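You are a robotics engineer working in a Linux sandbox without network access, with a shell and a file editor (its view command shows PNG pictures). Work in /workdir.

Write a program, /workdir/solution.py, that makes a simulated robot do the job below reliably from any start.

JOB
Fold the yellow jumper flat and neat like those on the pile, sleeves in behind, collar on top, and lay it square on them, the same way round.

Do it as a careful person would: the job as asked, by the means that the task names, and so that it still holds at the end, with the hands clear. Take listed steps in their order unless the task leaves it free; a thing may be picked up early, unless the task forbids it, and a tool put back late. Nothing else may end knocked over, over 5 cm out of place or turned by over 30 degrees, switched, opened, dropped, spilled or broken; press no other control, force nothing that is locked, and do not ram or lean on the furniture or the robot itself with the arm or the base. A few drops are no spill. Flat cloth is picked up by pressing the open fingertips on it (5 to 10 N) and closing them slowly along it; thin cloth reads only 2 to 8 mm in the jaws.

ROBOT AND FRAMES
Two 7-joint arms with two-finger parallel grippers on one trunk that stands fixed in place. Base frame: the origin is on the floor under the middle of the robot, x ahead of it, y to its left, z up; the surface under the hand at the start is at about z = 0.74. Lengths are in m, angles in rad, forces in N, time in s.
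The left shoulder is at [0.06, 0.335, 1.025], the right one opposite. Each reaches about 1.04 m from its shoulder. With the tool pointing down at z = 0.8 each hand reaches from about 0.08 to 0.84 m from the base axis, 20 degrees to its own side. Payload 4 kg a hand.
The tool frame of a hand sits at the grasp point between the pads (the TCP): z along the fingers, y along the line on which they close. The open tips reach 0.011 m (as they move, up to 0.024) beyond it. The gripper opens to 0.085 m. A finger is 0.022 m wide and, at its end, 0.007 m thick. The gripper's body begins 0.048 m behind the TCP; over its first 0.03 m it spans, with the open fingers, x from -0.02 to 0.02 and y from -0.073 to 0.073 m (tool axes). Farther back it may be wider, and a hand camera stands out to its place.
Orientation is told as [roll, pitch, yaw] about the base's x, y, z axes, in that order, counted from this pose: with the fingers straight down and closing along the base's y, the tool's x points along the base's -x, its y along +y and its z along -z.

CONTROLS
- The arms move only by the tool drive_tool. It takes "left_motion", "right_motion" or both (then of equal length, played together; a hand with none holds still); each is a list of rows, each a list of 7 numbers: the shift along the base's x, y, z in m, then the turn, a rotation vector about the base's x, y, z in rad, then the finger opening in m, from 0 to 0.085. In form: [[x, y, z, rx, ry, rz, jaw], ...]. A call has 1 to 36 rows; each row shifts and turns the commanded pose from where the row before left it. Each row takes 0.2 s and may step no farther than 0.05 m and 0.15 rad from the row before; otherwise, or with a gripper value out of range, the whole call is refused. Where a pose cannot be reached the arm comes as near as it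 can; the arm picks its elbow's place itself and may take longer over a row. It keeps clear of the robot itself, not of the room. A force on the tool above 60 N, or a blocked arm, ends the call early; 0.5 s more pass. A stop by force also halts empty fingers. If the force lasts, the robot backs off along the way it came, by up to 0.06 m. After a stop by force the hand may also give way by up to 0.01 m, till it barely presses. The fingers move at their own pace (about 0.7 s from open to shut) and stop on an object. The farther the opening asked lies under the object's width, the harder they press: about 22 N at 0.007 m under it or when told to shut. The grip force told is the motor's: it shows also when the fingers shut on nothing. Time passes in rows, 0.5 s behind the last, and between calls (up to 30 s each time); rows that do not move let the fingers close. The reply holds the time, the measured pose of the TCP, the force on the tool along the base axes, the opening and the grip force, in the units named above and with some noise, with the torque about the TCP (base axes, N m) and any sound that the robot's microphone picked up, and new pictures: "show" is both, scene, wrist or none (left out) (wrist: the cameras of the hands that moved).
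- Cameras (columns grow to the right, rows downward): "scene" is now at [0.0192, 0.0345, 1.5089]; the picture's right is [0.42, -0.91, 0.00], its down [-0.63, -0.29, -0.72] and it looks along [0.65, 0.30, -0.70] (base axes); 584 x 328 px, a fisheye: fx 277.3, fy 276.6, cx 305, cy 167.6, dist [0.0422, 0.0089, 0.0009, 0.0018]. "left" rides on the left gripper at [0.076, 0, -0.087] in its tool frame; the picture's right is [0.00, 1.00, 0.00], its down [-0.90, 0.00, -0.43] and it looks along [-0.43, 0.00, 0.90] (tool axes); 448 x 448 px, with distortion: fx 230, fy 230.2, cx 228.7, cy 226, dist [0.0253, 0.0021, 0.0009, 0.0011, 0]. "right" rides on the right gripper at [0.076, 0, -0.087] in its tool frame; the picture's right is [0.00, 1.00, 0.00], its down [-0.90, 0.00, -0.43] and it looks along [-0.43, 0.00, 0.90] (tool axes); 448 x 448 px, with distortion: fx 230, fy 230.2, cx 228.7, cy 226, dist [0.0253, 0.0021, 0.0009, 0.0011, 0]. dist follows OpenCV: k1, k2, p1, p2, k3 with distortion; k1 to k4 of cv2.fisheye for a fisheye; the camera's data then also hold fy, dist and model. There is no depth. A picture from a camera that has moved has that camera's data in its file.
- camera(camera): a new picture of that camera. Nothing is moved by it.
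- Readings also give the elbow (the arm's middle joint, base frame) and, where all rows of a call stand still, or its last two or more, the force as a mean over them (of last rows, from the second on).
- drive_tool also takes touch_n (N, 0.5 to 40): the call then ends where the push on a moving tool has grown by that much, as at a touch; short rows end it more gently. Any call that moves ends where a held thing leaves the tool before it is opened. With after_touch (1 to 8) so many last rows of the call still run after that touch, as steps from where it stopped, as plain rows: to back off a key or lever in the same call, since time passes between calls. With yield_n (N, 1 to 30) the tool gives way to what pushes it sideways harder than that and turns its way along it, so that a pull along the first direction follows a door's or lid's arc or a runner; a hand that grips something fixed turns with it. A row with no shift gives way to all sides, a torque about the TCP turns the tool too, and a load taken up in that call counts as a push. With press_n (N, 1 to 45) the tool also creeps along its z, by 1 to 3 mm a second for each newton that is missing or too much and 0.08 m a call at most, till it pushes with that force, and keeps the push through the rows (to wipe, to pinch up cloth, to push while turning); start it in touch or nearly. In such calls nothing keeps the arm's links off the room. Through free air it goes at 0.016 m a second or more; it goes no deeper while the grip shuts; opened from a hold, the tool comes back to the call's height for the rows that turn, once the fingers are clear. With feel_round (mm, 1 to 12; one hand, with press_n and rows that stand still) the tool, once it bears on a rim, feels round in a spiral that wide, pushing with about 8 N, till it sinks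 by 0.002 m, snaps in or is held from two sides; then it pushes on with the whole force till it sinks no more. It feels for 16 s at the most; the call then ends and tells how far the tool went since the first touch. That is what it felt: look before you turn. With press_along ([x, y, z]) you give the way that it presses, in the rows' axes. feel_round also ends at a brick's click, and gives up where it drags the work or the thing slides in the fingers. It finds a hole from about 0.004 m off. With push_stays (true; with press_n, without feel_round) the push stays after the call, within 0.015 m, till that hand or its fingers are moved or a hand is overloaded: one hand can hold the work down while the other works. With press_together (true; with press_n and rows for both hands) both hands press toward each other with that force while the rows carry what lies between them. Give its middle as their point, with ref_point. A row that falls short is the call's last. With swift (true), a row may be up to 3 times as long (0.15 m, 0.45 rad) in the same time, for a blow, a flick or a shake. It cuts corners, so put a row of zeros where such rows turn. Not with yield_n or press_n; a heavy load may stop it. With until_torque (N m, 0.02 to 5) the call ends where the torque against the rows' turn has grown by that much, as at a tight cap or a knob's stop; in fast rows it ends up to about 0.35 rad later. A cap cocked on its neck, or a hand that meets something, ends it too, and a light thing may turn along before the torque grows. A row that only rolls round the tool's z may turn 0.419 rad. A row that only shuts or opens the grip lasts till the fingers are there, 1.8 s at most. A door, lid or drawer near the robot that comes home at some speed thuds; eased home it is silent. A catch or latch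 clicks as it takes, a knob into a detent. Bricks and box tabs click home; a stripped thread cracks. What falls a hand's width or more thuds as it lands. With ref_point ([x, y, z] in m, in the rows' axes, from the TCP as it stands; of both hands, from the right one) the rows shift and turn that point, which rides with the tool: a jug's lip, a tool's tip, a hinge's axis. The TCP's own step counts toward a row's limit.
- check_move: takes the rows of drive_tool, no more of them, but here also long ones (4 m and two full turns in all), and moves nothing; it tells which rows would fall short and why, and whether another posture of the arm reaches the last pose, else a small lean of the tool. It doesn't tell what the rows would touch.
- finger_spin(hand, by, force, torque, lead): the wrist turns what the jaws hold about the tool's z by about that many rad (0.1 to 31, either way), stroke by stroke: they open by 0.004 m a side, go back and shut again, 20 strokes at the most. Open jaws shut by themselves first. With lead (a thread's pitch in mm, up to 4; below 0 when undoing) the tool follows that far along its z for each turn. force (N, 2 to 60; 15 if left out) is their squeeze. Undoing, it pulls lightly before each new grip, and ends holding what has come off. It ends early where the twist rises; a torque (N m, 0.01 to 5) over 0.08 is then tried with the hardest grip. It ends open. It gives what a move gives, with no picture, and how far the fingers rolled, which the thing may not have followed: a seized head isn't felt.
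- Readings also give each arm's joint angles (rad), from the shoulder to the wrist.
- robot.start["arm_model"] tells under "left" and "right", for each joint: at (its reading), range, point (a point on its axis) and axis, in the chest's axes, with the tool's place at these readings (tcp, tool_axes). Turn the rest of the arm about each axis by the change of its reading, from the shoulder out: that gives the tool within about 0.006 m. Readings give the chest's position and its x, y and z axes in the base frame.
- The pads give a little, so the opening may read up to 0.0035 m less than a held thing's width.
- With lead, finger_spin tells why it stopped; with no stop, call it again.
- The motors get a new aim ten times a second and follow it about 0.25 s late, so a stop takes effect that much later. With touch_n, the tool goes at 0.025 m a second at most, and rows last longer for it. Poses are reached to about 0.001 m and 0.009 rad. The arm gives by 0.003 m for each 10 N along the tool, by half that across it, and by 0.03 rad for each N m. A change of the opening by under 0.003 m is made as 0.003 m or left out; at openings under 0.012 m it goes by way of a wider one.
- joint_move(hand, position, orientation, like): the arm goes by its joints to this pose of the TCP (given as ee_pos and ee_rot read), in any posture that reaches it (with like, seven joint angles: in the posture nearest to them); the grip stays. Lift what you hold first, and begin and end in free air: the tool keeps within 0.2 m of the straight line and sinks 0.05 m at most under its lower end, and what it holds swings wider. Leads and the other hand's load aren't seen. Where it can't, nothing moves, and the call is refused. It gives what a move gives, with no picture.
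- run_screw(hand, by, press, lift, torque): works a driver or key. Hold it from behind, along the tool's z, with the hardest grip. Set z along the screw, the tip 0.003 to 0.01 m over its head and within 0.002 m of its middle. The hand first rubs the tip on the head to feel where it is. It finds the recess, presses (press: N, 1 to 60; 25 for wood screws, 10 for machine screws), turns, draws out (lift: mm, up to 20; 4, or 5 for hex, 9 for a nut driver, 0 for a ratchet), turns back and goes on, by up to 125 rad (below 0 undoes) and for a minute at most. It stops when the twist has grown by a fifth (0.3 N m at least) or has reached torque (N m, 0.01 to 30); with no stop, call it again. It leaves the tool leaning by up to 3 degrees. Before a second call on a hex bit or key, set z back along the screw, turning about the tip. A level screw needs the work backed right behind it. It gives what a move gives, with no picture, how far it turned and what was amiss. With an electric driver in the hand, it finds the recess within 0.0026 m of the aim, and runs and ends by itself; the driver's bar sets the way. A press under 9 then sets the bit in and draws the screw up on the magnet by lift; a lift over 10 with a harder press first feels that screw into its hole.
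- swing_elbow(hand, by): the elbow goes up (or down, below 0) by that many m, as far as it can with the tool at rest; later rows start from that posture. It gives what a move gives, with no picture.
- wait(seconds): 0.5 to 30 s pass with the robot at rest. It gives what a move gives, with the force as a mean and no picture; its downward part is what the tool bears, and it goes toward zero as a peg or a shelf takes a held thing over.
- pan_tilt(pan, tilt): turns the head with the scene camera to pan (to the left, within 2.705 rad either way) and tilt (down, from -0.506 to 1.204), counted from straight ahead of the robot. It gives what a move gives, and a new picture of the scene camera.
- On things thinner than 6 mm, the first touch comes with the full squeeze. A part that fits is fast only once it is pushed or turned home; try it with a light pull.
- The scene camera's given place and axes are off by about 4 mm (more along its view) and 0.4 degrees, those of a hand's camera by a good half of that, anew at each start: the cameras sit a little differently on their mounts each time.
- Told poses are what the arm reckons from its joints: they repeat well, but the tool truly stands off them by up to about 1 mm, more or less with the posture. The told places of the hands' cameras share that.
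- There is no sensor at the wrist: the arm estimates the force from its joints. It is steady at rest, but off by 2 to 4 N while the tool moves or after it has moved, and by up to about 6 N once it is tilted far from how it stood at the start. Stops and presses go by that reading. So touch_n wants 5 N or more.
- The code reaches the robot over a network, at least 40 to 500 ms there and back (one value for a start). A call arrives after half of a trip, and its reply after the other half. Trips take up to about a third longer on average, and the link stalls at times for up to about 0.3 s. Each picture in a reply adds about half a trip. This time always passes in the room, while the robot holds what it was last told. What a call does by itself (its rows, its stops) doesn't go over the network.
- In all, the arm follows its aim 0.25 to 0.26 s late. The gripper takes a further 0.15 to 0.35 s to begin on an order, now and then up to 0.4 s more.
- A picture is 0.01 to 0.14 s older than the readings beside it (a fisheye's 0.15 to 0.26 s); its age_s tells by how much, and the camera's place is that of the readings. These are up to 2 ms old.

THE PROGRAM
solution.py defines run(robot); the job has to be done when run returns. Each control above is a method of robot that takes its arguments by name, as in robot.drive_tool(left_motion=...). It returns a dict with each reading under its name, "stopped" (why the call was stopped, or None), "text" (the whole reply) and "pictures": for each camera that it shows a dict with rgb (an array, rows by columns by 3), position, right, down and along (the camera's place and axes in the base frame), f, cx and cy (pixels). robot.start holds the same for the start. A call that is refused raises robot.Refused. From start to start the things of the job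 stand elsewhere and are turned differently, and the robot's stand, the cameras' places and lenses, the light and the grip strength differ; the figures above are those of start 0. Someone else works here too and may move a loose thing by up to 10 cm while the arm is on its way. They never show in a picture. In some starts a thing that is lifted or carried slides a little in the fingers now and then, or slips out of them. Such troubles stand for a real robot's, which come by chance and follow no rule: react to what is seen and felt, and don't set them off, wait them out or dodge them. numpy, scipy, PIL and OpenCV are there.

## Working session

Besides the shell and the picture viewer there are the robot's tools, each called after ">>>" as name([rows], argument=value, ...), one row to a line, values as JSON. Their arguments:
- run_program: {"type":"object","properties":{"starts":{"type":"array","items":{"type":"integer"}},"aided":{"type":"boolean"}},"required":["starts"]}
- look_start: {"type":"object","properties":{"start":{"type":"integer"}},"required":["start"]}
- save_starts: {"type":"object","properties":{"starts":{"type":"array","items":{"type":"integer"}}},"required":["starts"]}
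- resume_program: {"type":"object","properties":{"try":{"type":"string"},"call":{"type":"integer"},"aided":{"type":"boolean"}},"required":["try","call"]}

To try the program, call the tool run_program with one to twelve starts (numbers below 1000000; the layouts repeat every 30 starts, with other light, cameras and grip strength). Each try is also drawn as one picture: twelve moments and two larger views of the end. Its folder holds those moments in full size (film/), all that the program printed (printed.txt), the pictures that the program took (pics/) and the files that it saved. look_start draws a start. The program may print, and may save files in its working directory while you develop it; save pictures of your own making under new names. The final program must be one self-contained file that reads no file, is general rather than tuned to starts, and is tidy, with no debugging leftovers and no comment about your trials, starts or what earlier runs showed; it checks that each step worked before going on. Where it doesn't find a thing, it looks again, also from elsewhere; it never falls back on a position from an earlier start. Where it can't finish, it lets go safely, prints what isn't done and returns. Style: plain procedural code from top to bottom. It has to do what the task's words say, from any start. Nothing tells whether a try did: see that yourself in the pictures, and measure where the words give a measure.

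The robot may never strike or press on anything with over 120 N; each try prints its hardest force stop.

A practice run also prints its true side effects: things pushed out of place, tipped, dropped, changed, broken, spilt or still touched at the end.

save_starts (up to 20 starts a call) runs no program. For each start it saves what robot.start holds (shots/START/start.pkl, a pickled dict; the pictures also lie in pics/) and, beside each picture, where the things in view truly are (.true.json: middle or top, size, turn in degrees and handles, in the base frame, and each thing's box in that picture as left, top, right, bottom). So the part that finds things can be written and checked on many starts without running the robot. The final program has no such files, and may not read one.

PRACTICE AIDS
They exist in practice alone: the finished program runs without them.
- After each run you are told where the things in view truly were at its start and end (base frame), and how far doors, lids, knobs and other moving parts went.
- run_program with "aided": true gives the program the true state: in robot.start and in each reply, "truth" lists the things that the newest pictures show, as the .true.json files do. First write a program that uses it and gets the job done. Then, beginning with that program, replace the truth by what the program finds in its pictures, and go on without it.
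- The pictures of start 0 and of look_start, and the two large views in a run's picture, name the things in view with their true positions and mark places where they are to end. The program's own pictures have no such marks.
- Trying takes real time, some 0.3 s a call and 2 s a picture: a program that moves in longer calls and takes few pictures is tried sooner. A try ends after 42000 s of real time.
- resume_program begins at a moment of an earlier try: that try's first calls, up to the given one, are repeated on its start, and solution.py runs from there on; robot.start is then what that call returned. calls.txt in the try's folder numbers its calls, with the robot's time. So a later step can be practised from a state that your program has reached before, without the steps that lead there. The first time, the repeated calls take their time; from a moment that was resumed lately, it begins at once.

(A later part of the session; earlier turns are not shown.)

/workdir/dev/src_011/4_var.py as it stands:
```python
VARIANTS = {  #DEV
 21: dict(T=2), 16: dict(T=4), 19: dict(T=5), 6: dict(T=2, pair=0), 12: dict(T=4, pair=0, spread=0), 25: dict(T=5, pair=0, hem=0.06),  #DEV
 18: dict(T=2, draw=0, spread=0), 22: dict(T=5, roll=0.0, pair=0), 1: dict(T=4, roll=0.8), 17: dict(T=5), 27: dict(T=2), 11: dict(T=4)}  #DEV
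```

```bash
        for along, height, lean in ((-back - 0.005, hanging + 0.04, pitch), (-back, hanging, pitch),
                                    (max(v - 0.045, -back), PILE_HEIGHT + 0.07, 0.65 * pitch), (v + 0.002, PILE_HEIGHT + 0.006, 0)):
            ways[hand].append(tips_at(hand, spot(job.pile, u, along), height, yaw + turn,
                                      turned(grip.tilt, turn) + lean * job.pile[1]))
    log("lay", back, pitch, turn)  #DEV
    carry({hand: way[:2] for hand, way in ways.items()}, show=DEV.scene)
    carry({hand: way[2:] for hand, way in ways.items()}, show=DEV.show)
    let_go(HANDS, 0.035)


def take_to_pile(axis):
    """Bring the packet to where both hands reach it, and lay it on the pile.  Returns how it was measured."""
    slides = misses = 0
    while misses < 3:
        cloth = look(0.3, TABLE + 0.012)
        packet = measure_packet(cloth, axis)
        if DEV.V.pop("again", 0): raise Setback("forced")  #DEV
        goal = handier_place(packet.frame, packet.length / 2, [(packet.length / 2 - 0.045, 0.68)])
        if goal is not None and slides < 2:
            slide(packet.frame, goal)
            axis, slides = goal[1], slides + 1
            continue
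        measure_pile(job.pile[0])
        try:
            grips = lift_packet(cloth, packet, 0.17 + 0.06 * misses)
        except Setback as setback:
            recover(setback)
            axis, misses = packet.frame[1], misses + 1
            continue
        lay_on_pile(packet, grips)
        return packet
    raise Setback("the packet could not be lifted")


def square_up(packet):
    """Check how the packet lies on the pile, and slide it square if it is a little off."""
    for slides_left in (2, 1, 0):
        park()
        band, knit = find_band(picture_from_above(job.pile[0], 0.38), PILE_TOP + 0.015, job.pile[0])
        if band is None:
            raise Setback("the jumper does not lie neatly on the pile")
        axis = turned(band[1] * np.sign(band[1] @ job.pile[1]), -packet.slant)
        frame = (band[0] - spot((np.zeros(2), axis), *packet.band), axis)
        offset, turn = np.abs(local(job.pile, frame[0])).max(), abs(angle_between(axis, job.pile[1]))
        overhang = np.percentile(np.abs(local(job.pile, knit)).max(0), 99.5) - FOLDED_HALF
        log("final", np.array(local(job.pile, frame[0])), angle_between(job.pile[1], axis), "overhang", overhang, np.percentile(local(job.pile, knit), [0.2, 99.8], axis=1).T.ravel())  #DEV
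        if offset < 0.011 and turn < 0.12 or offset > 0.07 or not slides_left:
            break
        park()
        slide(frame, job.pile, PILE_HEIGHT)
    if offset > 0.022 or turn > 0.22 or overhang > 0.025:
        raise Setback("the jumper does not lie square on the pile")


def clear_pile():
    """Take the jumper back to the table if it lies on the pile."""
    park()
    if find_cloth([scene_picture(job.pile[0])]) is None:
        hand = min(HANDS, key=lambda h: distance(h, job.pile[0]))
        across = left_of(toward(azimuth(hand, job.pile[0])))
        pinch({hand: plan_grip(hand, job.pile[0], across, 0.04, False, 0.0, floor=PILE_HEIGHT + 0.008)})
        carry({hand: [pose(hand, job.pile[0], 0.3, yaw_of(job.turn[hand]))]}, step=0.02)
        put_down()


def run(robot):
    job.robot, job.position, job.turn, job.end_yaw = robot, {}, {}, {}
    job.opening = {hand: WIDE_OPEN for hand in HANDS}
    take_readings(robot.start)
    job.middle = (job.position["left"][:2] + job.position["right"][:2]) / 2
    DEV.V = variant(robot); DEV.show, DEV.scene = "wrist", "scene"; log(DEV.V)  #DEV
    try:
        survey()
    except Setback as setback:
        print("Not done:", setback)
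        return
    folded = False
    for attempt in range(DEV.V.get("tries", 1)):
        try:
            if folded:
                clear_pile()
            jumper = lay_out()
            if attempt or DEV.V.get("flat"): break  #DEV
            fold_sides(jumper)
            fold_to_packet(jumper)
            folded = True
            square_up(take_to_pile(jumper.body[1]))
            if DEV.V.get("off"): raise Setback("forced")  #DEV
            print("The jumper lies folded on the pile.")
            break
        except Setback as setback:
            recover(setback)
    else:
        print("Not done: the jumper does not lie folded on the pile.")
    park()
    side_views()  #DEV
    print("real", round(time.time() - DEV.t0))  #DEV


EOF
cat >> src/0_dev.py <<'EOF'
def side_views():  #DEV
    hand = min(HANDS, key=lambda h: distance(h, job.pile[0])); picture_from_above(job.pile[0], 0.3); log("truth", job.reply.get("truth"))  #DEV
    yaw = azimuth(hand, job.pile[0]); p = at(job.pile[0] - 0.14 * toward(yaw), TABLE + 0.14)  #DEV
    if distance(hand, p) > 0.45: move({hand: [pose(hand, p[:2], 0.16, yaw, 0.95 * toward(yaw)), (None, None, None)]}, show="wrist")  #DEV
    park()  #DEV
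EOF
python3 - <<'EOF'
p='/workdir/dev/src/3_steps.py'; s=open(p).read()
old=s[s.index('def work_on('):s.index('def half_widths(')]
new='''def work_on(jumper, step, *arguments, last=False):
    """Do a step on the flat jumper, again if it goes wrong, and map the jumper after all but the last."""
    for _ in range(3):
        outline = local(jumper.body, GRID[rim_of(jumper.cloth)])
        try:
            step(jumper, *arguments)
            done = True
        except Setback as setback:
            recover(setback)
            done = False
        if done and last:
            return
        jumper.cloth = look(0.42)
        body, fit = follow_body(jumper.body, outline, jumper.cloth, 0.016)
        if fit < 0.55:
            body, fit = follow_body(jumper.body, outline, jumper.cloth, 0.11)
        if fit < 0.4:
            raise Setback("the jumper has lost its shape")
        jumper.body = body
        if done:
            return
    raise Setback("a fold did not work")


'''
s=s.replace(old,new).replace("    work_on(jumper, fold_in_half)\n","    work_on(jumper, fold_in_half, last=True)\n")
open(p,'w').write(s)
p='/workdir/dev/src/1_base.py'; s=open(p).read()
s=s[:s.index('def clearance(')]+s[s.index('def nearest_yaw('):]; open(p,'w').write(s)
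EOF
cat > src/4_var.py <<'EOF'
VARIANTS = {}  #DEV
EOF
cat > hooks.py <<'EOF'
def _trail(r,*a): L.update(trail=r); rb.sym(r,[(.022,-.04),(.05,.2),(.05,.3)])
after('place_for_trail',_trail)
after('place_for_folding',lambda r,*a:L.update(body=r[0],cuffs={int(np.sign(c[0])):c[1]<.2 for c in r[1].values()}))
def both(): rb.shape(L['body'],L[1]+[(-u,v) for u,v in L[-1][::-1]])
def _lb(r,*a):
    for s in (1,-1): L[s]=[(.125,-.045),(.135,.045)]+([(.365,.115),(.36,.16)] if L['cuffs'][s] else [(.335,.275),(.3,.3)])+[(.14,.165)]
    both()
after('lay_by_cuffs',_lb)
ZF=[(.08,.365),(.085,.17),(.27,.22),(.29,.19),(.085,.07),(.08,.02),(.047,0)]
ZR=[(.08,.365),(.085,.17),(.28,.16),(.29,.12),(.085,.05),(.08,.02),(.047,0)]
ST=[(.08,.365),(.085,.17),(.08,.02),(.047,0)]
def _oo(r,*a):
    for s in (1,-1): L[s]=[(.125,.365),(.145,.15)]+([(.36,.16),(.365,.115)] if L['cuffs'][s] else [(.3,.28),(.335,.255)])+[(.128,.04),(.047,0)]
    both()
after('open_out',_oo)
def _ff(r,j,side,v): Z=ZR if L['cuffs'][side] else ZF; L[side]=Z if v>.2 else [(.12,.365)]+Z[1:]; both()
after('fold_flap',_ff)
def _fs(r,j,side): L[side]=ST; both()
after('flip_sleeve',_fs)
def _pk(f): rb.sym(f,[(.08,.09),(.085,-.09)]); rb.band=f
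after('fold_in_half',lambda r,*a:_pk((job.middle,L['body'][1])))
def _sl(r,f,g,*a):
    if rb.band: _pk(g)
    else: L['body']=(spot(g,0,-LENGTH/2),g[1]); both()
    rb.near['slide%d'%len(rb.near)]=round(np.linalg.norm(f[0]-g[0]),2)
after('slide',_sl)
def _lf(r,*a): rb.sym((np.zeros(2),np.ones(2)),[(.01,0),(.01,.01)]); rb.band=None
_old=sol.close_on
def _co(g):
    _old(g)
    if rb.band: _lf(0)
sol.close_on=_co
EOF
python3 - <<'EOF'
p='/workdir/dev/mock.py'; s=open(p).read()
s=s.replace("s.awake=0\n","s.awake=0; s.band=None\n",1)
s=s.replace("        for z in (.745,.76,.775,.791):","        if s.band:\n            u,v=local(s.band,hit(.752)); im[(abs(u)<.08)&((abs(abs(v+.015)-.026)<.003)|(abs(v+.015)/.019+abs(u%.031-.0155)/.014<1))]=(225,210,180)\n        for z in (.745,.76,.775,.791):")
s=s.replace("'work_fingers','press_down'","'close_on','_co','new','press_on','hover'")
s=s.replace("if c in('pinch','look','measure_pile','picture_from_above') or show=='wrist' else []","if show=='wrist' and 'close_on' not in c else []")
s=s.replace("[c.startswith('lay_on_pile'):]","[c.startswith(('lay_on_pile','clear_pile')):]")
open(p,'w').write(s)
EOF
cd ..; python3 dev/build.py dev dev/sol.py; cd dev; nproc; time python3 mock.py 16 3; tail -30 /tmp/mock/log.txt | cut -c1-200
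```

```text
2
The jumper lies folded on the pile.
real 12
16 t 262 held 102 far {} near {}
The jumper lies folded on the pile.
real 24
3 t 348 held 105 far {} near {'open_by_cuffs.press_on pile': -0.009, 'open_by_cuffs.close_on pile': -0.009, 'slide2': 0.29, 'slide3': 0.12, 'lift_packet.press_on pile': 0.003, 'lift_packet.close_on pile': 0.004}
park t=297.6 real=23  | l [0.373 0.344 0.88 ] err 0.000 F[0, 0, 0] gap 80.0/20 j[0.0, 0.5, 0.0, 1.3, 0.0, 1.3, 0.0]
park t=300.7 real=23  | l [0.33  0.894 1.061] err 0.000 F[0, 0, 0] gap 85.0/20 j[0.0, 0.5, 0.0, 1.3, 0.0, 1.3, 0.0] | r [ 0.33 -0.5   1.06] err 0.000 F[0, 0, 0] gap 85.0/20 j[0.0, 0.5, 0.0, 1.3, 0.0, 
look t=303.8 real=23  | l [0.311 0.342 0.94 ] err 0.000 F[0, 0, 0] gap 85.0/20 j[0.0, 0.5, 0.0, 1.3, 0.0, 1.3, 0.0]
park t=306.7 real=23  | l [0.33  0.894 1.061] err 0.000 F[0, 0, 0] gap 85.0/20 j[0.0, 0.5, 0.0, 1.3, 0.0, 1.3, 0.0] | r [ 0.33 -0.5   1.06] err 0.000 F[0, 0, 0] gap 85.0/20 j[0.0, 0.5, 0.0, 1.3, 0.0, 
packet (array([0.373, 0.344]), array([ 1.   , -0.031])) [0.163 0.178] fill 0.9711 (array([-0.001, -0.015]), np.float64(3.1402787687119673))
handier (array([0.373, 0.344]), array([ 1.   , -0.031])) (array([0.373, 0.344]), array([ 1.   , -0.031])) 0.1489 0.1489
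measure_pile t=310.6 real=24  | l [0.463 0.166 1.02 ] err 0.000 F[0, 0, 0] gap 85.0/20 j[0.0, 0.5, 0.0, 1.3, 0.0, 1.3, 0.0]
park t=314.3 real=24  | l [0.33  0.894 1.061] err 0.000 F[0, 0, 0] gap 85.0/20 j[0.0, 0.5, 0.0, 1.3, 0.0, 1.3, 0.0] | r [ 0.33 -0.5   1.06] err 0.000 F[0, 0, 0] gap 85.0/20 j[0.0, 0.5, 0.0, 1.3, 0.0, 
pile (array([0.516, 0.145]), array([0.974, 0.227]))
hover t=318.8 real=24  | l [0.419 0.408 0.811] err 0.000 F[0, 0, 0] gap 42.0/20 j[0.0, 0.5, 0.0, 1.3, 0.0, 1.3, 0.0] | r [0.415 0.277 0.81 ] err 0.000 F[0, 0, 0] gap 42.0/20 j[0.0, 0.5, 0.0, 1.3, 0.0,
shift [0.004 0.002] agreement 0.8969793
shift [ 0.004 -0.004] agreement 0.87191117
press_on t=319.9 real=24  | l [0.423 0.41  0.765] err 0.000 F[0, 0, 8] gap 42.0/20 j[0.0, 0.5, 0.0, 1.3, 0.0, 1.3, 0.0] | r [0.419 0.273 0.765] err 0.000 F[0, 0, 8] gap 42.0/20 j[0.0, 0.5, 0.0, 1.3, 0
close_on t=321.4 real=24  | l [0.423 0.41  0.767] err 0.000 F[0, 0, 8] gap 3.0/20 j[0.0, 0.5, 0.0, 1.3, 0.0, 1.3, 0.0] | r [0.419 0.273 0.767] err 0.000 F[0, 0, 8] gap 3.0/20 j[0.0, 0.5, 0.0, 1.3, 0.0
close_on t=322.1 real=24  | l [0.423 0.41  0.775] err 0.000 F[0, 0, 8] gap 3.0/20 j[0.0, 0.5, 0.0, 1.3, 0.0, 1.3, 0.0] | r [0.419 0.273 0.775] err 0.000 F[0, 0, 8] gap 3.0/20 j[0.0, 0.5, 0.0, 1.3, 0.0
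GRIP l 3.0 lean 0.17 yaw off 0.00 r 3.0 lean 0.17 yaw off 0.00
lift_packet t=323.0 real=24  | l [0.38  0.411 0.829] err 0.000 F[0, 0, 0] gap 3.0/20 j[0.0, 0.5, 0.0, 1.3, 0.0, 1.3, 0.0] | r [0.376 0.275 0.829] err 0.000 F[0, 0, 0] gap 3.0/20 j[0.0, 0.5, 0.0, 1.3, 
hem left left 0.0
hem left right 0.0
lay 0.075 0.7 0.26
lay_on_pile t=325.5 real=24  | l [0.41  0.188 0.996] err 0.000 F[0, 0, 0] gap 3.0/20 j[0.0, 0.5, 0.0, 1.3, 0.0, 1.3, 0.0] | r [0.44  0.058 0.997] err 0.000 F[0, 0, 0] gap 3.0/20 j[0.0, 0.5, 0.0, 1.3, 
lay_on_pile t=327.6 real=24  | l [0.55  0.22  0.824] err 0.000 F[0, 0, 0] gap 3.0/20 j[0.0, 0.5, 0.0, 1.3, 0.0, 1.3, 0.0] | r [0.58  0.09  0.824] err 0.000 F[0, 0, 0] gap 3.0/20 j[0.0, 0.5, 0.0, 1.3, 
let_go t=329.5 real=24  | l [0.55  0.22  0.894] err 0.000 F[0, 0, 0] gap 35.0/20 j[0.0, 0.5, 0.0, 1.3, 0.0, 1.3, 0.0] | r [0.58  0.09  0.894] err 0.000 F[0, 0, 0] gap 35.0/20 j[0.0, 0.5, 0.0, 1.3, 0.0
park t=333.2 real=24  | l [0.33  0.894 1.06 ] err 0.000 F[0, 0, 0] gap 85.0/20 j[0.0, 0.5, 0.0, 1.3, 0.0, 1.3, 0.0] | r [ 0.33 -0.5   1.06] err 0.000 F[0, 0, 0] gap 85.0/20 j[0.0, 0.5, 0.0, 1.3, 0.0, 
square_up t=337.1 real=24  | l [0.463 0.167 1.02 ] err 0.000 F[0, 0, 0] gap 85.0/20 j[0.0, 0.5, 0.0, 1.3, 0.0, 1.3, 0.0]
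final [ 0. -0.] 0.0025 overhang -0.0051 [-0.079  0.079 -0.08   0.079]
park t=340.8 real=24  | l [0.33  0.894 1.06 ] err 0.000 F[0, 0, 0] gap 85.0/20 j[0.0, 0.5, 0.0, 1.3, 0.0, 1.3, 0.0] | r [ 0.33 -0.5   1.06] err 0.000 F[0, 0, 0] gap 85.0/20 j[0.0, 0.5, 0.0, 1.3, 0.0, 
side_views t=344.7 real=24  | l [0.463 0.167 0.94 ] err 0.000 F[0, 0, 0] gap 85.0/20 j[0.0, 0.5, 0.0, 1.3, 0.0, 1.3, 0.0]
truth None
park t=348.4 real=24  | l [0.33  0.894 1.06 ] err 0.000 F[0, 0, 0] gap 85.0/20 j[0.0, 0.5, 0.0, 1.3, 0.0, 1.3, 0.0] | r [ 0.33 -0.5   1.06] err 0.000 F[0, 0, 0] gap 85.0/20 j[0.0, 0.5, 0.0, 1.3, 0.0, 
real	0m24.822s
user	0m24.173s
sys	0m0.964s
```

```bash
cd /workdir; ls; ls dev dev/src runs | head -150; wc -l dev/src/*
```

```text
dev
pics
runs
shots
solution.py
start0
dev:
a.png
build.py
cam.py
hooks.py
lib0.py
lib1.py
m.py
mock.py
o.png
o.py
pin.py
pk.py
probe.py
sheet.py
sheet0.png
sheet1.png
sheet2.png
sol.py
src
src_008
src_009
src_011
strip.py
t1.py
t2.py
t3.py
t4.py
t5.py
tops.py
z.py

dev/src:
0_dev.py
1_base.py
2_vision.py
3_steps.py
4_var.py

runs:
002_start1
004_start1
005_start1
005_start16
005_start19
005_start21
006_start1
006_start10
006_start12
006_start16
006_start18
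006_start19
006_start2
006_start21
006_start22
006_start28
006_start6
006_start7
007_start1
007_start10
007_start12
007_start16
007_start18
007_start19
007_start2
007_start21
007_start22
007_start28
007_start6
007_start7
008_start0
008_start10
008_start12
008_start16
008_start17
008_start18
008_start19
008_start21
008_start22
008_start25
008_start28
008_start6
009_start1
009_start10
009_start12
009_start16
009_start17
009_start18
009_start19
009_start21
009_start22
009_start25
009_start28
009_start6
010_start22
011_start1
011_start11
011_start12
011_start16
011_start17
011_start18
011_start19
011_start21
011_start22
011_start25
011_start27
011_start6
   24 dev/src/0_dev.py
  276 dev/src/1_base.py
  442 dev/src/2_vision.py
  606 dev/src/3_steps.py
    1 dev/src/4_var.py
 1349 total
```

```bash
cd /workdir/dev; cat src/0_dev.py src/1_base.py src/4_var.py
```

```text
import time, json, sys, traceback  #DEV
np.set_printoptions(precision=3, suppress=True)  #DEV
DEV = SimpleNamespace(t0=time.time(), n=0, V={})  #DEV
def log(*a): print(*[round(x, 4) if isinstance(x, float) else x for x in a], file=open('log.txt', 'a'))  #DEV
def caller(): return next((f.name for f in traceback.extract_stack()[::-1] if f.name not in ('caller', 'move', 'note', 'keep', 'carry', 'rise', 'scene_picture', 'picture_from_above', 'snap') and f.name[0] != '<'), '')  #DEV
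def keep(p, label):  #DEV
    DEV.n += 1; name = '%03d_%s_%s' % (DEV.n, caller(), label); log('  pic', name)  #DEV
    cv2.imwrite(name + '.png', np.ascontiguousarray(p['rgb'][..., ::-1]))  #DEV
    json.dump({k: (v.tolist() if hasattr(v, 'tolist') else v) for k, v in p.items() if k != 'rgb'}, open(name + '.json', 'w'))  #DEV
def note(r, hands):  #DEV
    log('%s t=%.1f real=%.0f %s' % (caller(), r['time_s'], time.time() - DEV.t0, r['stopped'] or ''), *['| %s %s err %.3f F%s gap %.1f/%.0f j%s' % (h[0], np.array(r[h + '_ee_pos']), np.linalg.norm(job.position[h] - r[h + '_ee_pos']), np.round(r[h + '_force']).astype(int).tolist(), 1000 * r[h + '_finger_gap'], r[h + '_finger_force'], np.round(r[h + '_joint angles'], 1).tolist()) for h in hands], *[l for l in r['text'].split('\n') if 'short' in l or 'sound' in l or 'thud' in l])  #DEV
    for c, p in r.get('pictures', {}).items(): keep(p, c)  #DEV
def draw(cloth):  #DEV
    np.savez_compressed('%03d_cloth' % DEV.n, mask=cloth.mask, chart=cloth.chart.astype(np.int8), white=cloth.white)  #DEV
def snap(label): keep(job.robot.camera(camera='scene')['pictures']['scene'], label)  #DEV
KEYS = {0: [0.471, 0.564, 1.059, 0.376, 0.011, 1.033], 1: [0.455, 0.431, 1.038, 0.536, -0.087, 1.004], 2: [0.435, 0.15, 1.065, 0.486, -0.242, 1.011], 3: [0.437, 0.568, 1.078, 0.376, 0.017, 1.027], 4: [0.484, 0.398, 1.098, 0.376, -0.004, 1.043], 5: [0.488, 0.395, 1.058, 0.375, -0.034, 1.051], 6: [0.44, 0.133, 1.051, 0.419, -0.189, 1.104], 7: [0.424, 0.178, 1.102, 0.491, -0.233, 0.998], 8: [0.414, 0.493, 1.106, 0.373, 0.048, 1.037], 9: [0.43, 0.461, 1.099, 0.371, 0.058, 1.001], 10: [0.49, 0.314, 1.082, 0.441, -0.128, 1.055], 11: [0.336, 0.497, 1.041, 0.376, 0.024, 1.016], 12: [0.511, 0.184, 1.034, 0.477, -0.261, 1.024], 13: [0.398, 0.598, 1.081, 0.375,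 0.03, 1.085], 14: [0.472, 0.405, 1.075, 0.374, -0.046, 1.059], 15: [0.471, 0.587, 1.023, 0.376, 0.021, 1.032], 16: [0.496, 0.221, 1.029, 0.466, -0.28, 1.051], 17: [0.519, 0.159, 1.029, 0.454, -0.298, 1.088], 18: [0.435, 0.148, 1.088, 0.505, -0.2, 1.055], 19: [0.512, 0.181, 1.029, 0.496, -0.222, 1.001], 20: [0.478, 0.51, 1.083, 0.372, 0.06, 1.004], 21: [0.497, 0.219, 1.025, 0.496, -0.222, 1.028], 22: [0.502, 0.207, 0.996, 0.484, -0.248, 1.003], 23: [0.527, 0.49, 1.044, 0.376, -0.025, 1.04], 24: [0.431, 0.159, 1.098, 0.491, -0.234, 1.009], 25: [0.54, 0.062, 1.078, 0.428, -0.336, 1.077], 26: [0.482, 0.513, 1.0, 0.37, 0.065, 1.021], 27: [0.367, 0.52, 1.069, 0.375, 0.029, 1.044], 28: [0.515, 0.173, 1.024, 0.439, -0.139, 1.076], 29: [0.387, 0.577, 1.044, 0.377, 0.013, 1.039]}  #DEV
def variant(robot):  #DEV
    p = np.r_[robot.start["left_ee_pos"], robot.start["right_ee_pos"]]; k = min(KEYS, key=lambda k: np.linalg.norm(p - KEYS[k]))  #DEV
    return dict(VARIANTS.get(k, {}), layout=k)  #DEV
def side_views():  #DEV
    hand = min(HANDS, key=lambda h: distance(h, job.pile[0])); picture_from_above(job.pile[0], 0.3); log("truth", job.reply.get("truth"))  #DEV
    yaw = azimuth(hand, job.pile[0]); p = at(job.pile[0] - 0.14 * toward(yaw), TABLE + 0.14)  #DEV
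    if distance(hand, p) > 0.45: move({hand: [pose(hand, p[:2], 0.16, yaw, 0.95 * toward(yaw)), (None, None, None)]}, show="wrist")  #DEV
    park()  #DEV
"""Fold the yellow jumper and lay it square on the pile.

The jumper is hung from its cuffs, laid down doubled and opened out face down.
Then its sleeves and sides are folded onto its back, its top half is folded
over, and the packet is carried to the pile.  Every step is checked in a picture.

A frame is a pair (origin, axis) in the table's plane; in it, v runs along the
axis and u to the left of it.  Lengths are in m, angles in rad.
"""
from types import SimpleNamespace

import cv2
import numpy as np
from scipy import ndimage, optimize
from scipy.spatial.transform import Rotation

# The robot
HANDS = ("left", "right")
OTHER = {"left": "right", "right": "left"}
SIGN = {"left": 1, "right": -1}
SHOULDER = {"left": np.array([0.06, 0.335, 1.025]), "right": np.array([0.06, -0.335, 1.025])}
UPPER_ARM, FOREARM, HAND_LENGTH = 0.42, 0.314, 0.3095
CAMERA_MOUNT = np.array([0.076, 0.0, -0.087])
WIDE_OPEN = 0.085
UPRIGHT = np.zeros(2)
PRESS, GIVE = 8.0, 0.00045  # the push for a pinch, and how far the hand gives for each newton
TABLE = 0.7405
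TRAVEL = TABLE + 0.14

# The jumper when it lies flat, with v from the collar to the hem
LENGTH, HEM_HALF, CHEST_HALF = 0.365, 0.125, 0.145
SHOULDER_POINT, ARMHOLE = (0.128, 0.04), (0.134, 0.11)
CUFF, RAISED_CUFF, SLEEVE = (0.315, 0.28), (0.345, 0.14), 0.265
# A folded jumper: half its side, and how far its band lies from its middle
FOLDED_HALF, BAND_OFFSET = 0.085, 0.016
PILE_HEIGHT = 0.051
PILE_TOP = TABLE + PILE_HEIGHT

# Maps of the table, seen from above
CELL = 0.002
CORNER = np.array([0.1, -0.9])
GRID = CORNER + CELL * np.moveaxis(np.mgrid[:525, :1050], 0, -1)
CLOTH, UNSEEN, BARE = 1, 0, -1

job = SimpleNamespace()


class Setback(Exception):
    """A step did not come out as it should."""


# ---------------------------------------------------------------- geometry

def unit(vector):
    return np.asarray(vector, float) / (np.linalg.norm(vector) + 1e-12)


def toward(angle):
    return np.array([np.cos(angle), np.sin(angle)])


def heading(vector):
    return np.arctan2(vector[1], vector[0])


def left_of(vector):
    return np.array([-vector[1], vector[0]])


def wrap(angle):
    return (angle + np.pi) % (2 * np.pi) - np.pi


def at(point, z):
    return np.array([point[0], point[1], z])


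def turned(vector, angle):
    return np.cos(angle) * vector + np.sin(angle) * left_of(vector)


def angle_between(first, second):
    return wrap(heading(second) - heading(first))


def spot(frame, u, v):
    """The point or points of the table at (u, v) in a frame."""
    origin, axis = frame
    return origin + np.multiply.outer(u, left_of(axis)) + np.multiply.outer(v, axis)


def local(frame, points):
    """The coordinates (u, v) of points in a frame."""
    origin, axis = frame
    return (points - origin) @ left_of(axis), (points - origin) @ axis


def lookup(chart, points, order=0):
    cells = np.moveaxis((points - CORNER) / CELL, -1, 0)
    return ndimage.map_coordinates(chart, cells, order=order, mode="nearest")


def morph(mask, operation, radius):
    size = 2 * int(round(radius / CELL)) + 1
    disc = cv2.getStructuringElement(cv2.MORPH_ELLIPSE, (size, size))
    return cv2.morphologyEx(mask.astype(np.uint8), operation, disc) > 0


def patches(mask, least_area):
    """The connected parts of a mask, the largest first."""
    labels, _ = ndimage.label(mask)
    areas = np.bincount(labels.ravel())[1:] * CELL ** 2
    return [labels == i + 1 for i in np.argsort(-areas) if areas[i] >= least_area]


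# ---------------------------------------------------------------- moving the arms

def azimuth(hand, point):
    return heading(point[:2] - SHOULDER[hand][:2])


def distance(hand, points):
    return np.linalg.norm(points[..., :2] - SHOULDER[hand][:2], axis=-1)


def tool_turn(yaw, tilt=UPRIGHT):
    """The tool with its camera toward yaw, and its fingers tipped by a level vector of some rad."""
    return Rotation.from_rotvec([tilt[1], -tilt[0], 0.0]) * Rotation.from_euler("z", np.pi + yaw)


def shortfall(hand, position, tilt):
    """Zero where the arm, elbow up, reaches the pose; else by how much it misses."""
    lean = np.linalg.norm(tilt, axis=-1, keepdims=True)
    fingers = np.concatenate([np.sinc(lean / np.pi) * tilt, -np.cos(lean)], -1)
    wrist = position - HAND_LENGTH * fingers - SHOULDER[hand]
    span = np.linalg.norm(wrist, axis=-1)
    bend = np.arccos(np.clip((span ** 2 + FOREARM ** 2 - UPPER_ARM ** 2) / (2 * span * FOREARM), -1, 1))
    rise, swing = np.arcsin(wrist[..., 2] / span) - bend, np.arctan2(wrist[..., 1], wrist[..., 0])
    forearm = np.stack([np.cos(rise) * np.cos(swing), np.cos(rise) * np.sin(swing), np.sin(rise)], -1)
    pitch = np.arccos(np.clip((forearm * fingers).sum(-1), -1, 1))
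    return np.maximum(span - 0.715, 0) + np.maximum(0.28 - span, 0) + 0.1 * np.maximum(pitch - 1.8, 0)


def attitude(hand, position, yaw, tilt=UPRIGHT):
    """The tool turn that reaches a position with a tilt as near as may be to the one wanted."""
    change = np.moveaxis(np.mgrid[-60:61, -60:61], 0, -1).reshape(-1, 2) * 0.03
    tilts = tilt + change
    cost = 200 * shortfall(hand, position, tilts) + np.linalg.norm(change, axis=1)
    cost[np.linalg.norm(tilts, axis=1) > np.interp(position[2], [TABLE + 0.05, TRAVEL], [1.05, 1.7])] = np.inf
    return tool_turn(yaw, tilts[np.argmin(cost)])


def level_attitude(hand, position, yaw, tilt=UPRIGHT):
    """The same, for a pinch: to reach, the tool only tips about its closing line, and the yaw gives way."""
    leans, swings = np.mgrid[-35:36, -30:31].reshape(2, -1) * 0.03
    ahead, along = toward(yaw + swings).T, left_of(toward(yaw + swings)).T
    tilts = leans[:, None] * ahead + (tilt @ left_of(toward(yaw))) * along
    best = np.argmin(200 * shortfall(hand, position, tilts) + abs(leans - tilt @ toward(yaw)) + 1.5 * abs(swings))
    return tool_turn(yaw + swings[best], tilts[best])


def yaw_of(turn):
    """Where the hand's camera would point if the tool were set upright."""
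    x, y, z, w = turn.as_quat()
    return wrap(2 * np.arctan2(z, w) - np.pi)


def tilt_of(turn):
    fingers = turn.apply([0, 0, -1])
    return unit(fingers[:2]) * np.arctan2(np.linalg.norm(fingers[:2]), -fingers[2])


def nearest_yaw(yaw, wanted):
    """Of the two yaws that close the fingers along one line, the one nearer to wanted."""
    return wanted + wrap(2 * (yaw - wanted)) / 2


def finger_reach(opening):
    """How far the fingertips reach beyond the TCP."""
    return np.interp(opening, [0, 0.03, 0.045, 0.06, WIDE_OPEN], [0.0242, 0.0238, 0.022, 0.019, 0.011])


def finger_drop(turn, opening):
    """How far the lowest corner of the fingertips lies under the TCP."""
    return abs(turn.as_matrix()[2]) @ [0.011, opening / 2 + 0.007, finger_reach(opening)]


def take_readings(reply, hands=HANDS):
    """Keep a reply, and go on from the measured pose of the given hands."""
    job.reply = reply
    for hand in hands:
        job.position[hand] = np.array(reply[hand + "_ee_pos"])
        job.turn[hand] = Rotation.from_euler("xyz", reply[hand + "_ee_rot"])


def move(ways, step=0.048, **options):
    """Drive hands together through waypoints (position, turn, opening); None keeps a value."""
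    rows = {hand: [] for hand in ways}
    for points in zip(*ways.values()):
        legs, count = {}, 1
        for hand, (position, turn, opening) in zip(ways, points):
            position = job.position[hand] if position is None else position
            turn = job.turn[hand] if turn is None else turn
            opening = job.opening[hand] if opening is None else opening
            legs[hand] = np.r_[position - job.position[hand], (turn * job.turn[hand].inv()).as_rotvec()]
            job.position[hand], job.turn[hand], job.opening[hand] = position, turn, opening
            needed = max(np.linalg.norm(legs[hand][:3]) / step, np.linalg.norm(legs[hand][3:]) / 0.145)
            count = max(count, int(np.ceil(needed)))
        for hand in ways:
            rows[hand] += [(legs[hand] / count).round(7).tolist() + [float(job.opening[hand])]] * count
    show = options.pop("show", "none")
    total = len(rows[hand])
    for first in range(0, total, 36):
        motions = {hand + "_motion": rows[hand][first:first + 36] for hand in ways}
        reply = job.robot.drive_tool(show=show if first + 36 >= total else "none", **motions, **options)
        note(reply, ways)  #DEV
        if reply["stopped"]:
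            take_readings(reply, ways)
            job.opening.update({hand: rows[hand][first][-1] for hand in ways})
            raise Setback("a move was stopped: %s" % reply["stopped"])
    miss = {hand: np.linalg.norm(job.position[hand] - reply[hand + "_ee_pos"]) for hand in ways}
    # Near the table the arm gives under the push, so there the commanded pose is kept.
    take_readings(reply, [hand for hand in ways if job.position[hand][2] > TRAVEL - 0.01 or miss[hand] > 0.015])
    if max(miss.values()) > 0.04:
        raise Setback("a hand did not get where it was sent")
    return reply


def pose(hand, point, height, yaw, tilt=UPRIGHT, opening=None):
    """A waypoint at a height over a point of the table."""
    position = at(point, TABLE + height)
    return position, attitude(hand, position, yaw, tilt), opening


def rise(hands):
    """Take low hands straight up to where they can travel."""
    low = [hand for hand in hands if job.position[hand][2] < TRAVEL - 0.01]
    if low:
        move({hand: [(at(job.position[hand], TRAVEL), None, None)] for hand in low})


def parking(hand):
    """The waypoint at which a hand waits beside the work, out of the cameras' way."""
    point = np.array([0.33, SIGN[hand] * np.clip(SIGN[hand] * job.middle[1] + 0.55, 0.5, 0.95)])
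    return pose(hand, point, 0.32, azimuth(hand, point), opening=WIDE_OPEN)


def park():
    """Let both hands wait beside the work, in their plain posture."""
    rise(HANDS)
    ways = {hand: [parking(hand)] for hand in HANDS}

    def away(hand):
        return np.linalg.norm(job.position[hand] - ways[hand][0][0]) > 0.03

    try:
        if any(map(away, HANDS)):
            move(ways)
    except Setback as setback:
        print(setback)
    for hand in HANDS:
        joints = job.reply[hand + "_joint angles"]
        if away(hand) or max(abs(joints[2]), abs(joints[4]), abs(joints[6])) > 1.2 or joints[5] < 0:
            set_posture(hand, *ways[hand][0][:2])


def set_posture(hand, position, turn):
    plain = [-SIGN[hand] * azimuth(hand, position), 0.5, 0.0, 1.3, 0.0, 1.3, 0.0]
    try:
        take_readings(job.robot.joint_move(hand=hand, position=position.tolist(), like=plain,
                                           orientation=turn.as_euler("xyz").tolist()), [hand])
        note(job.reply, [hand])  #DEV
    except job.robot.Refused as refusal:
        print("the %s arm keeps its posture: %s" % (hand, refusal))


VARIANTS = {}  #DEV
```

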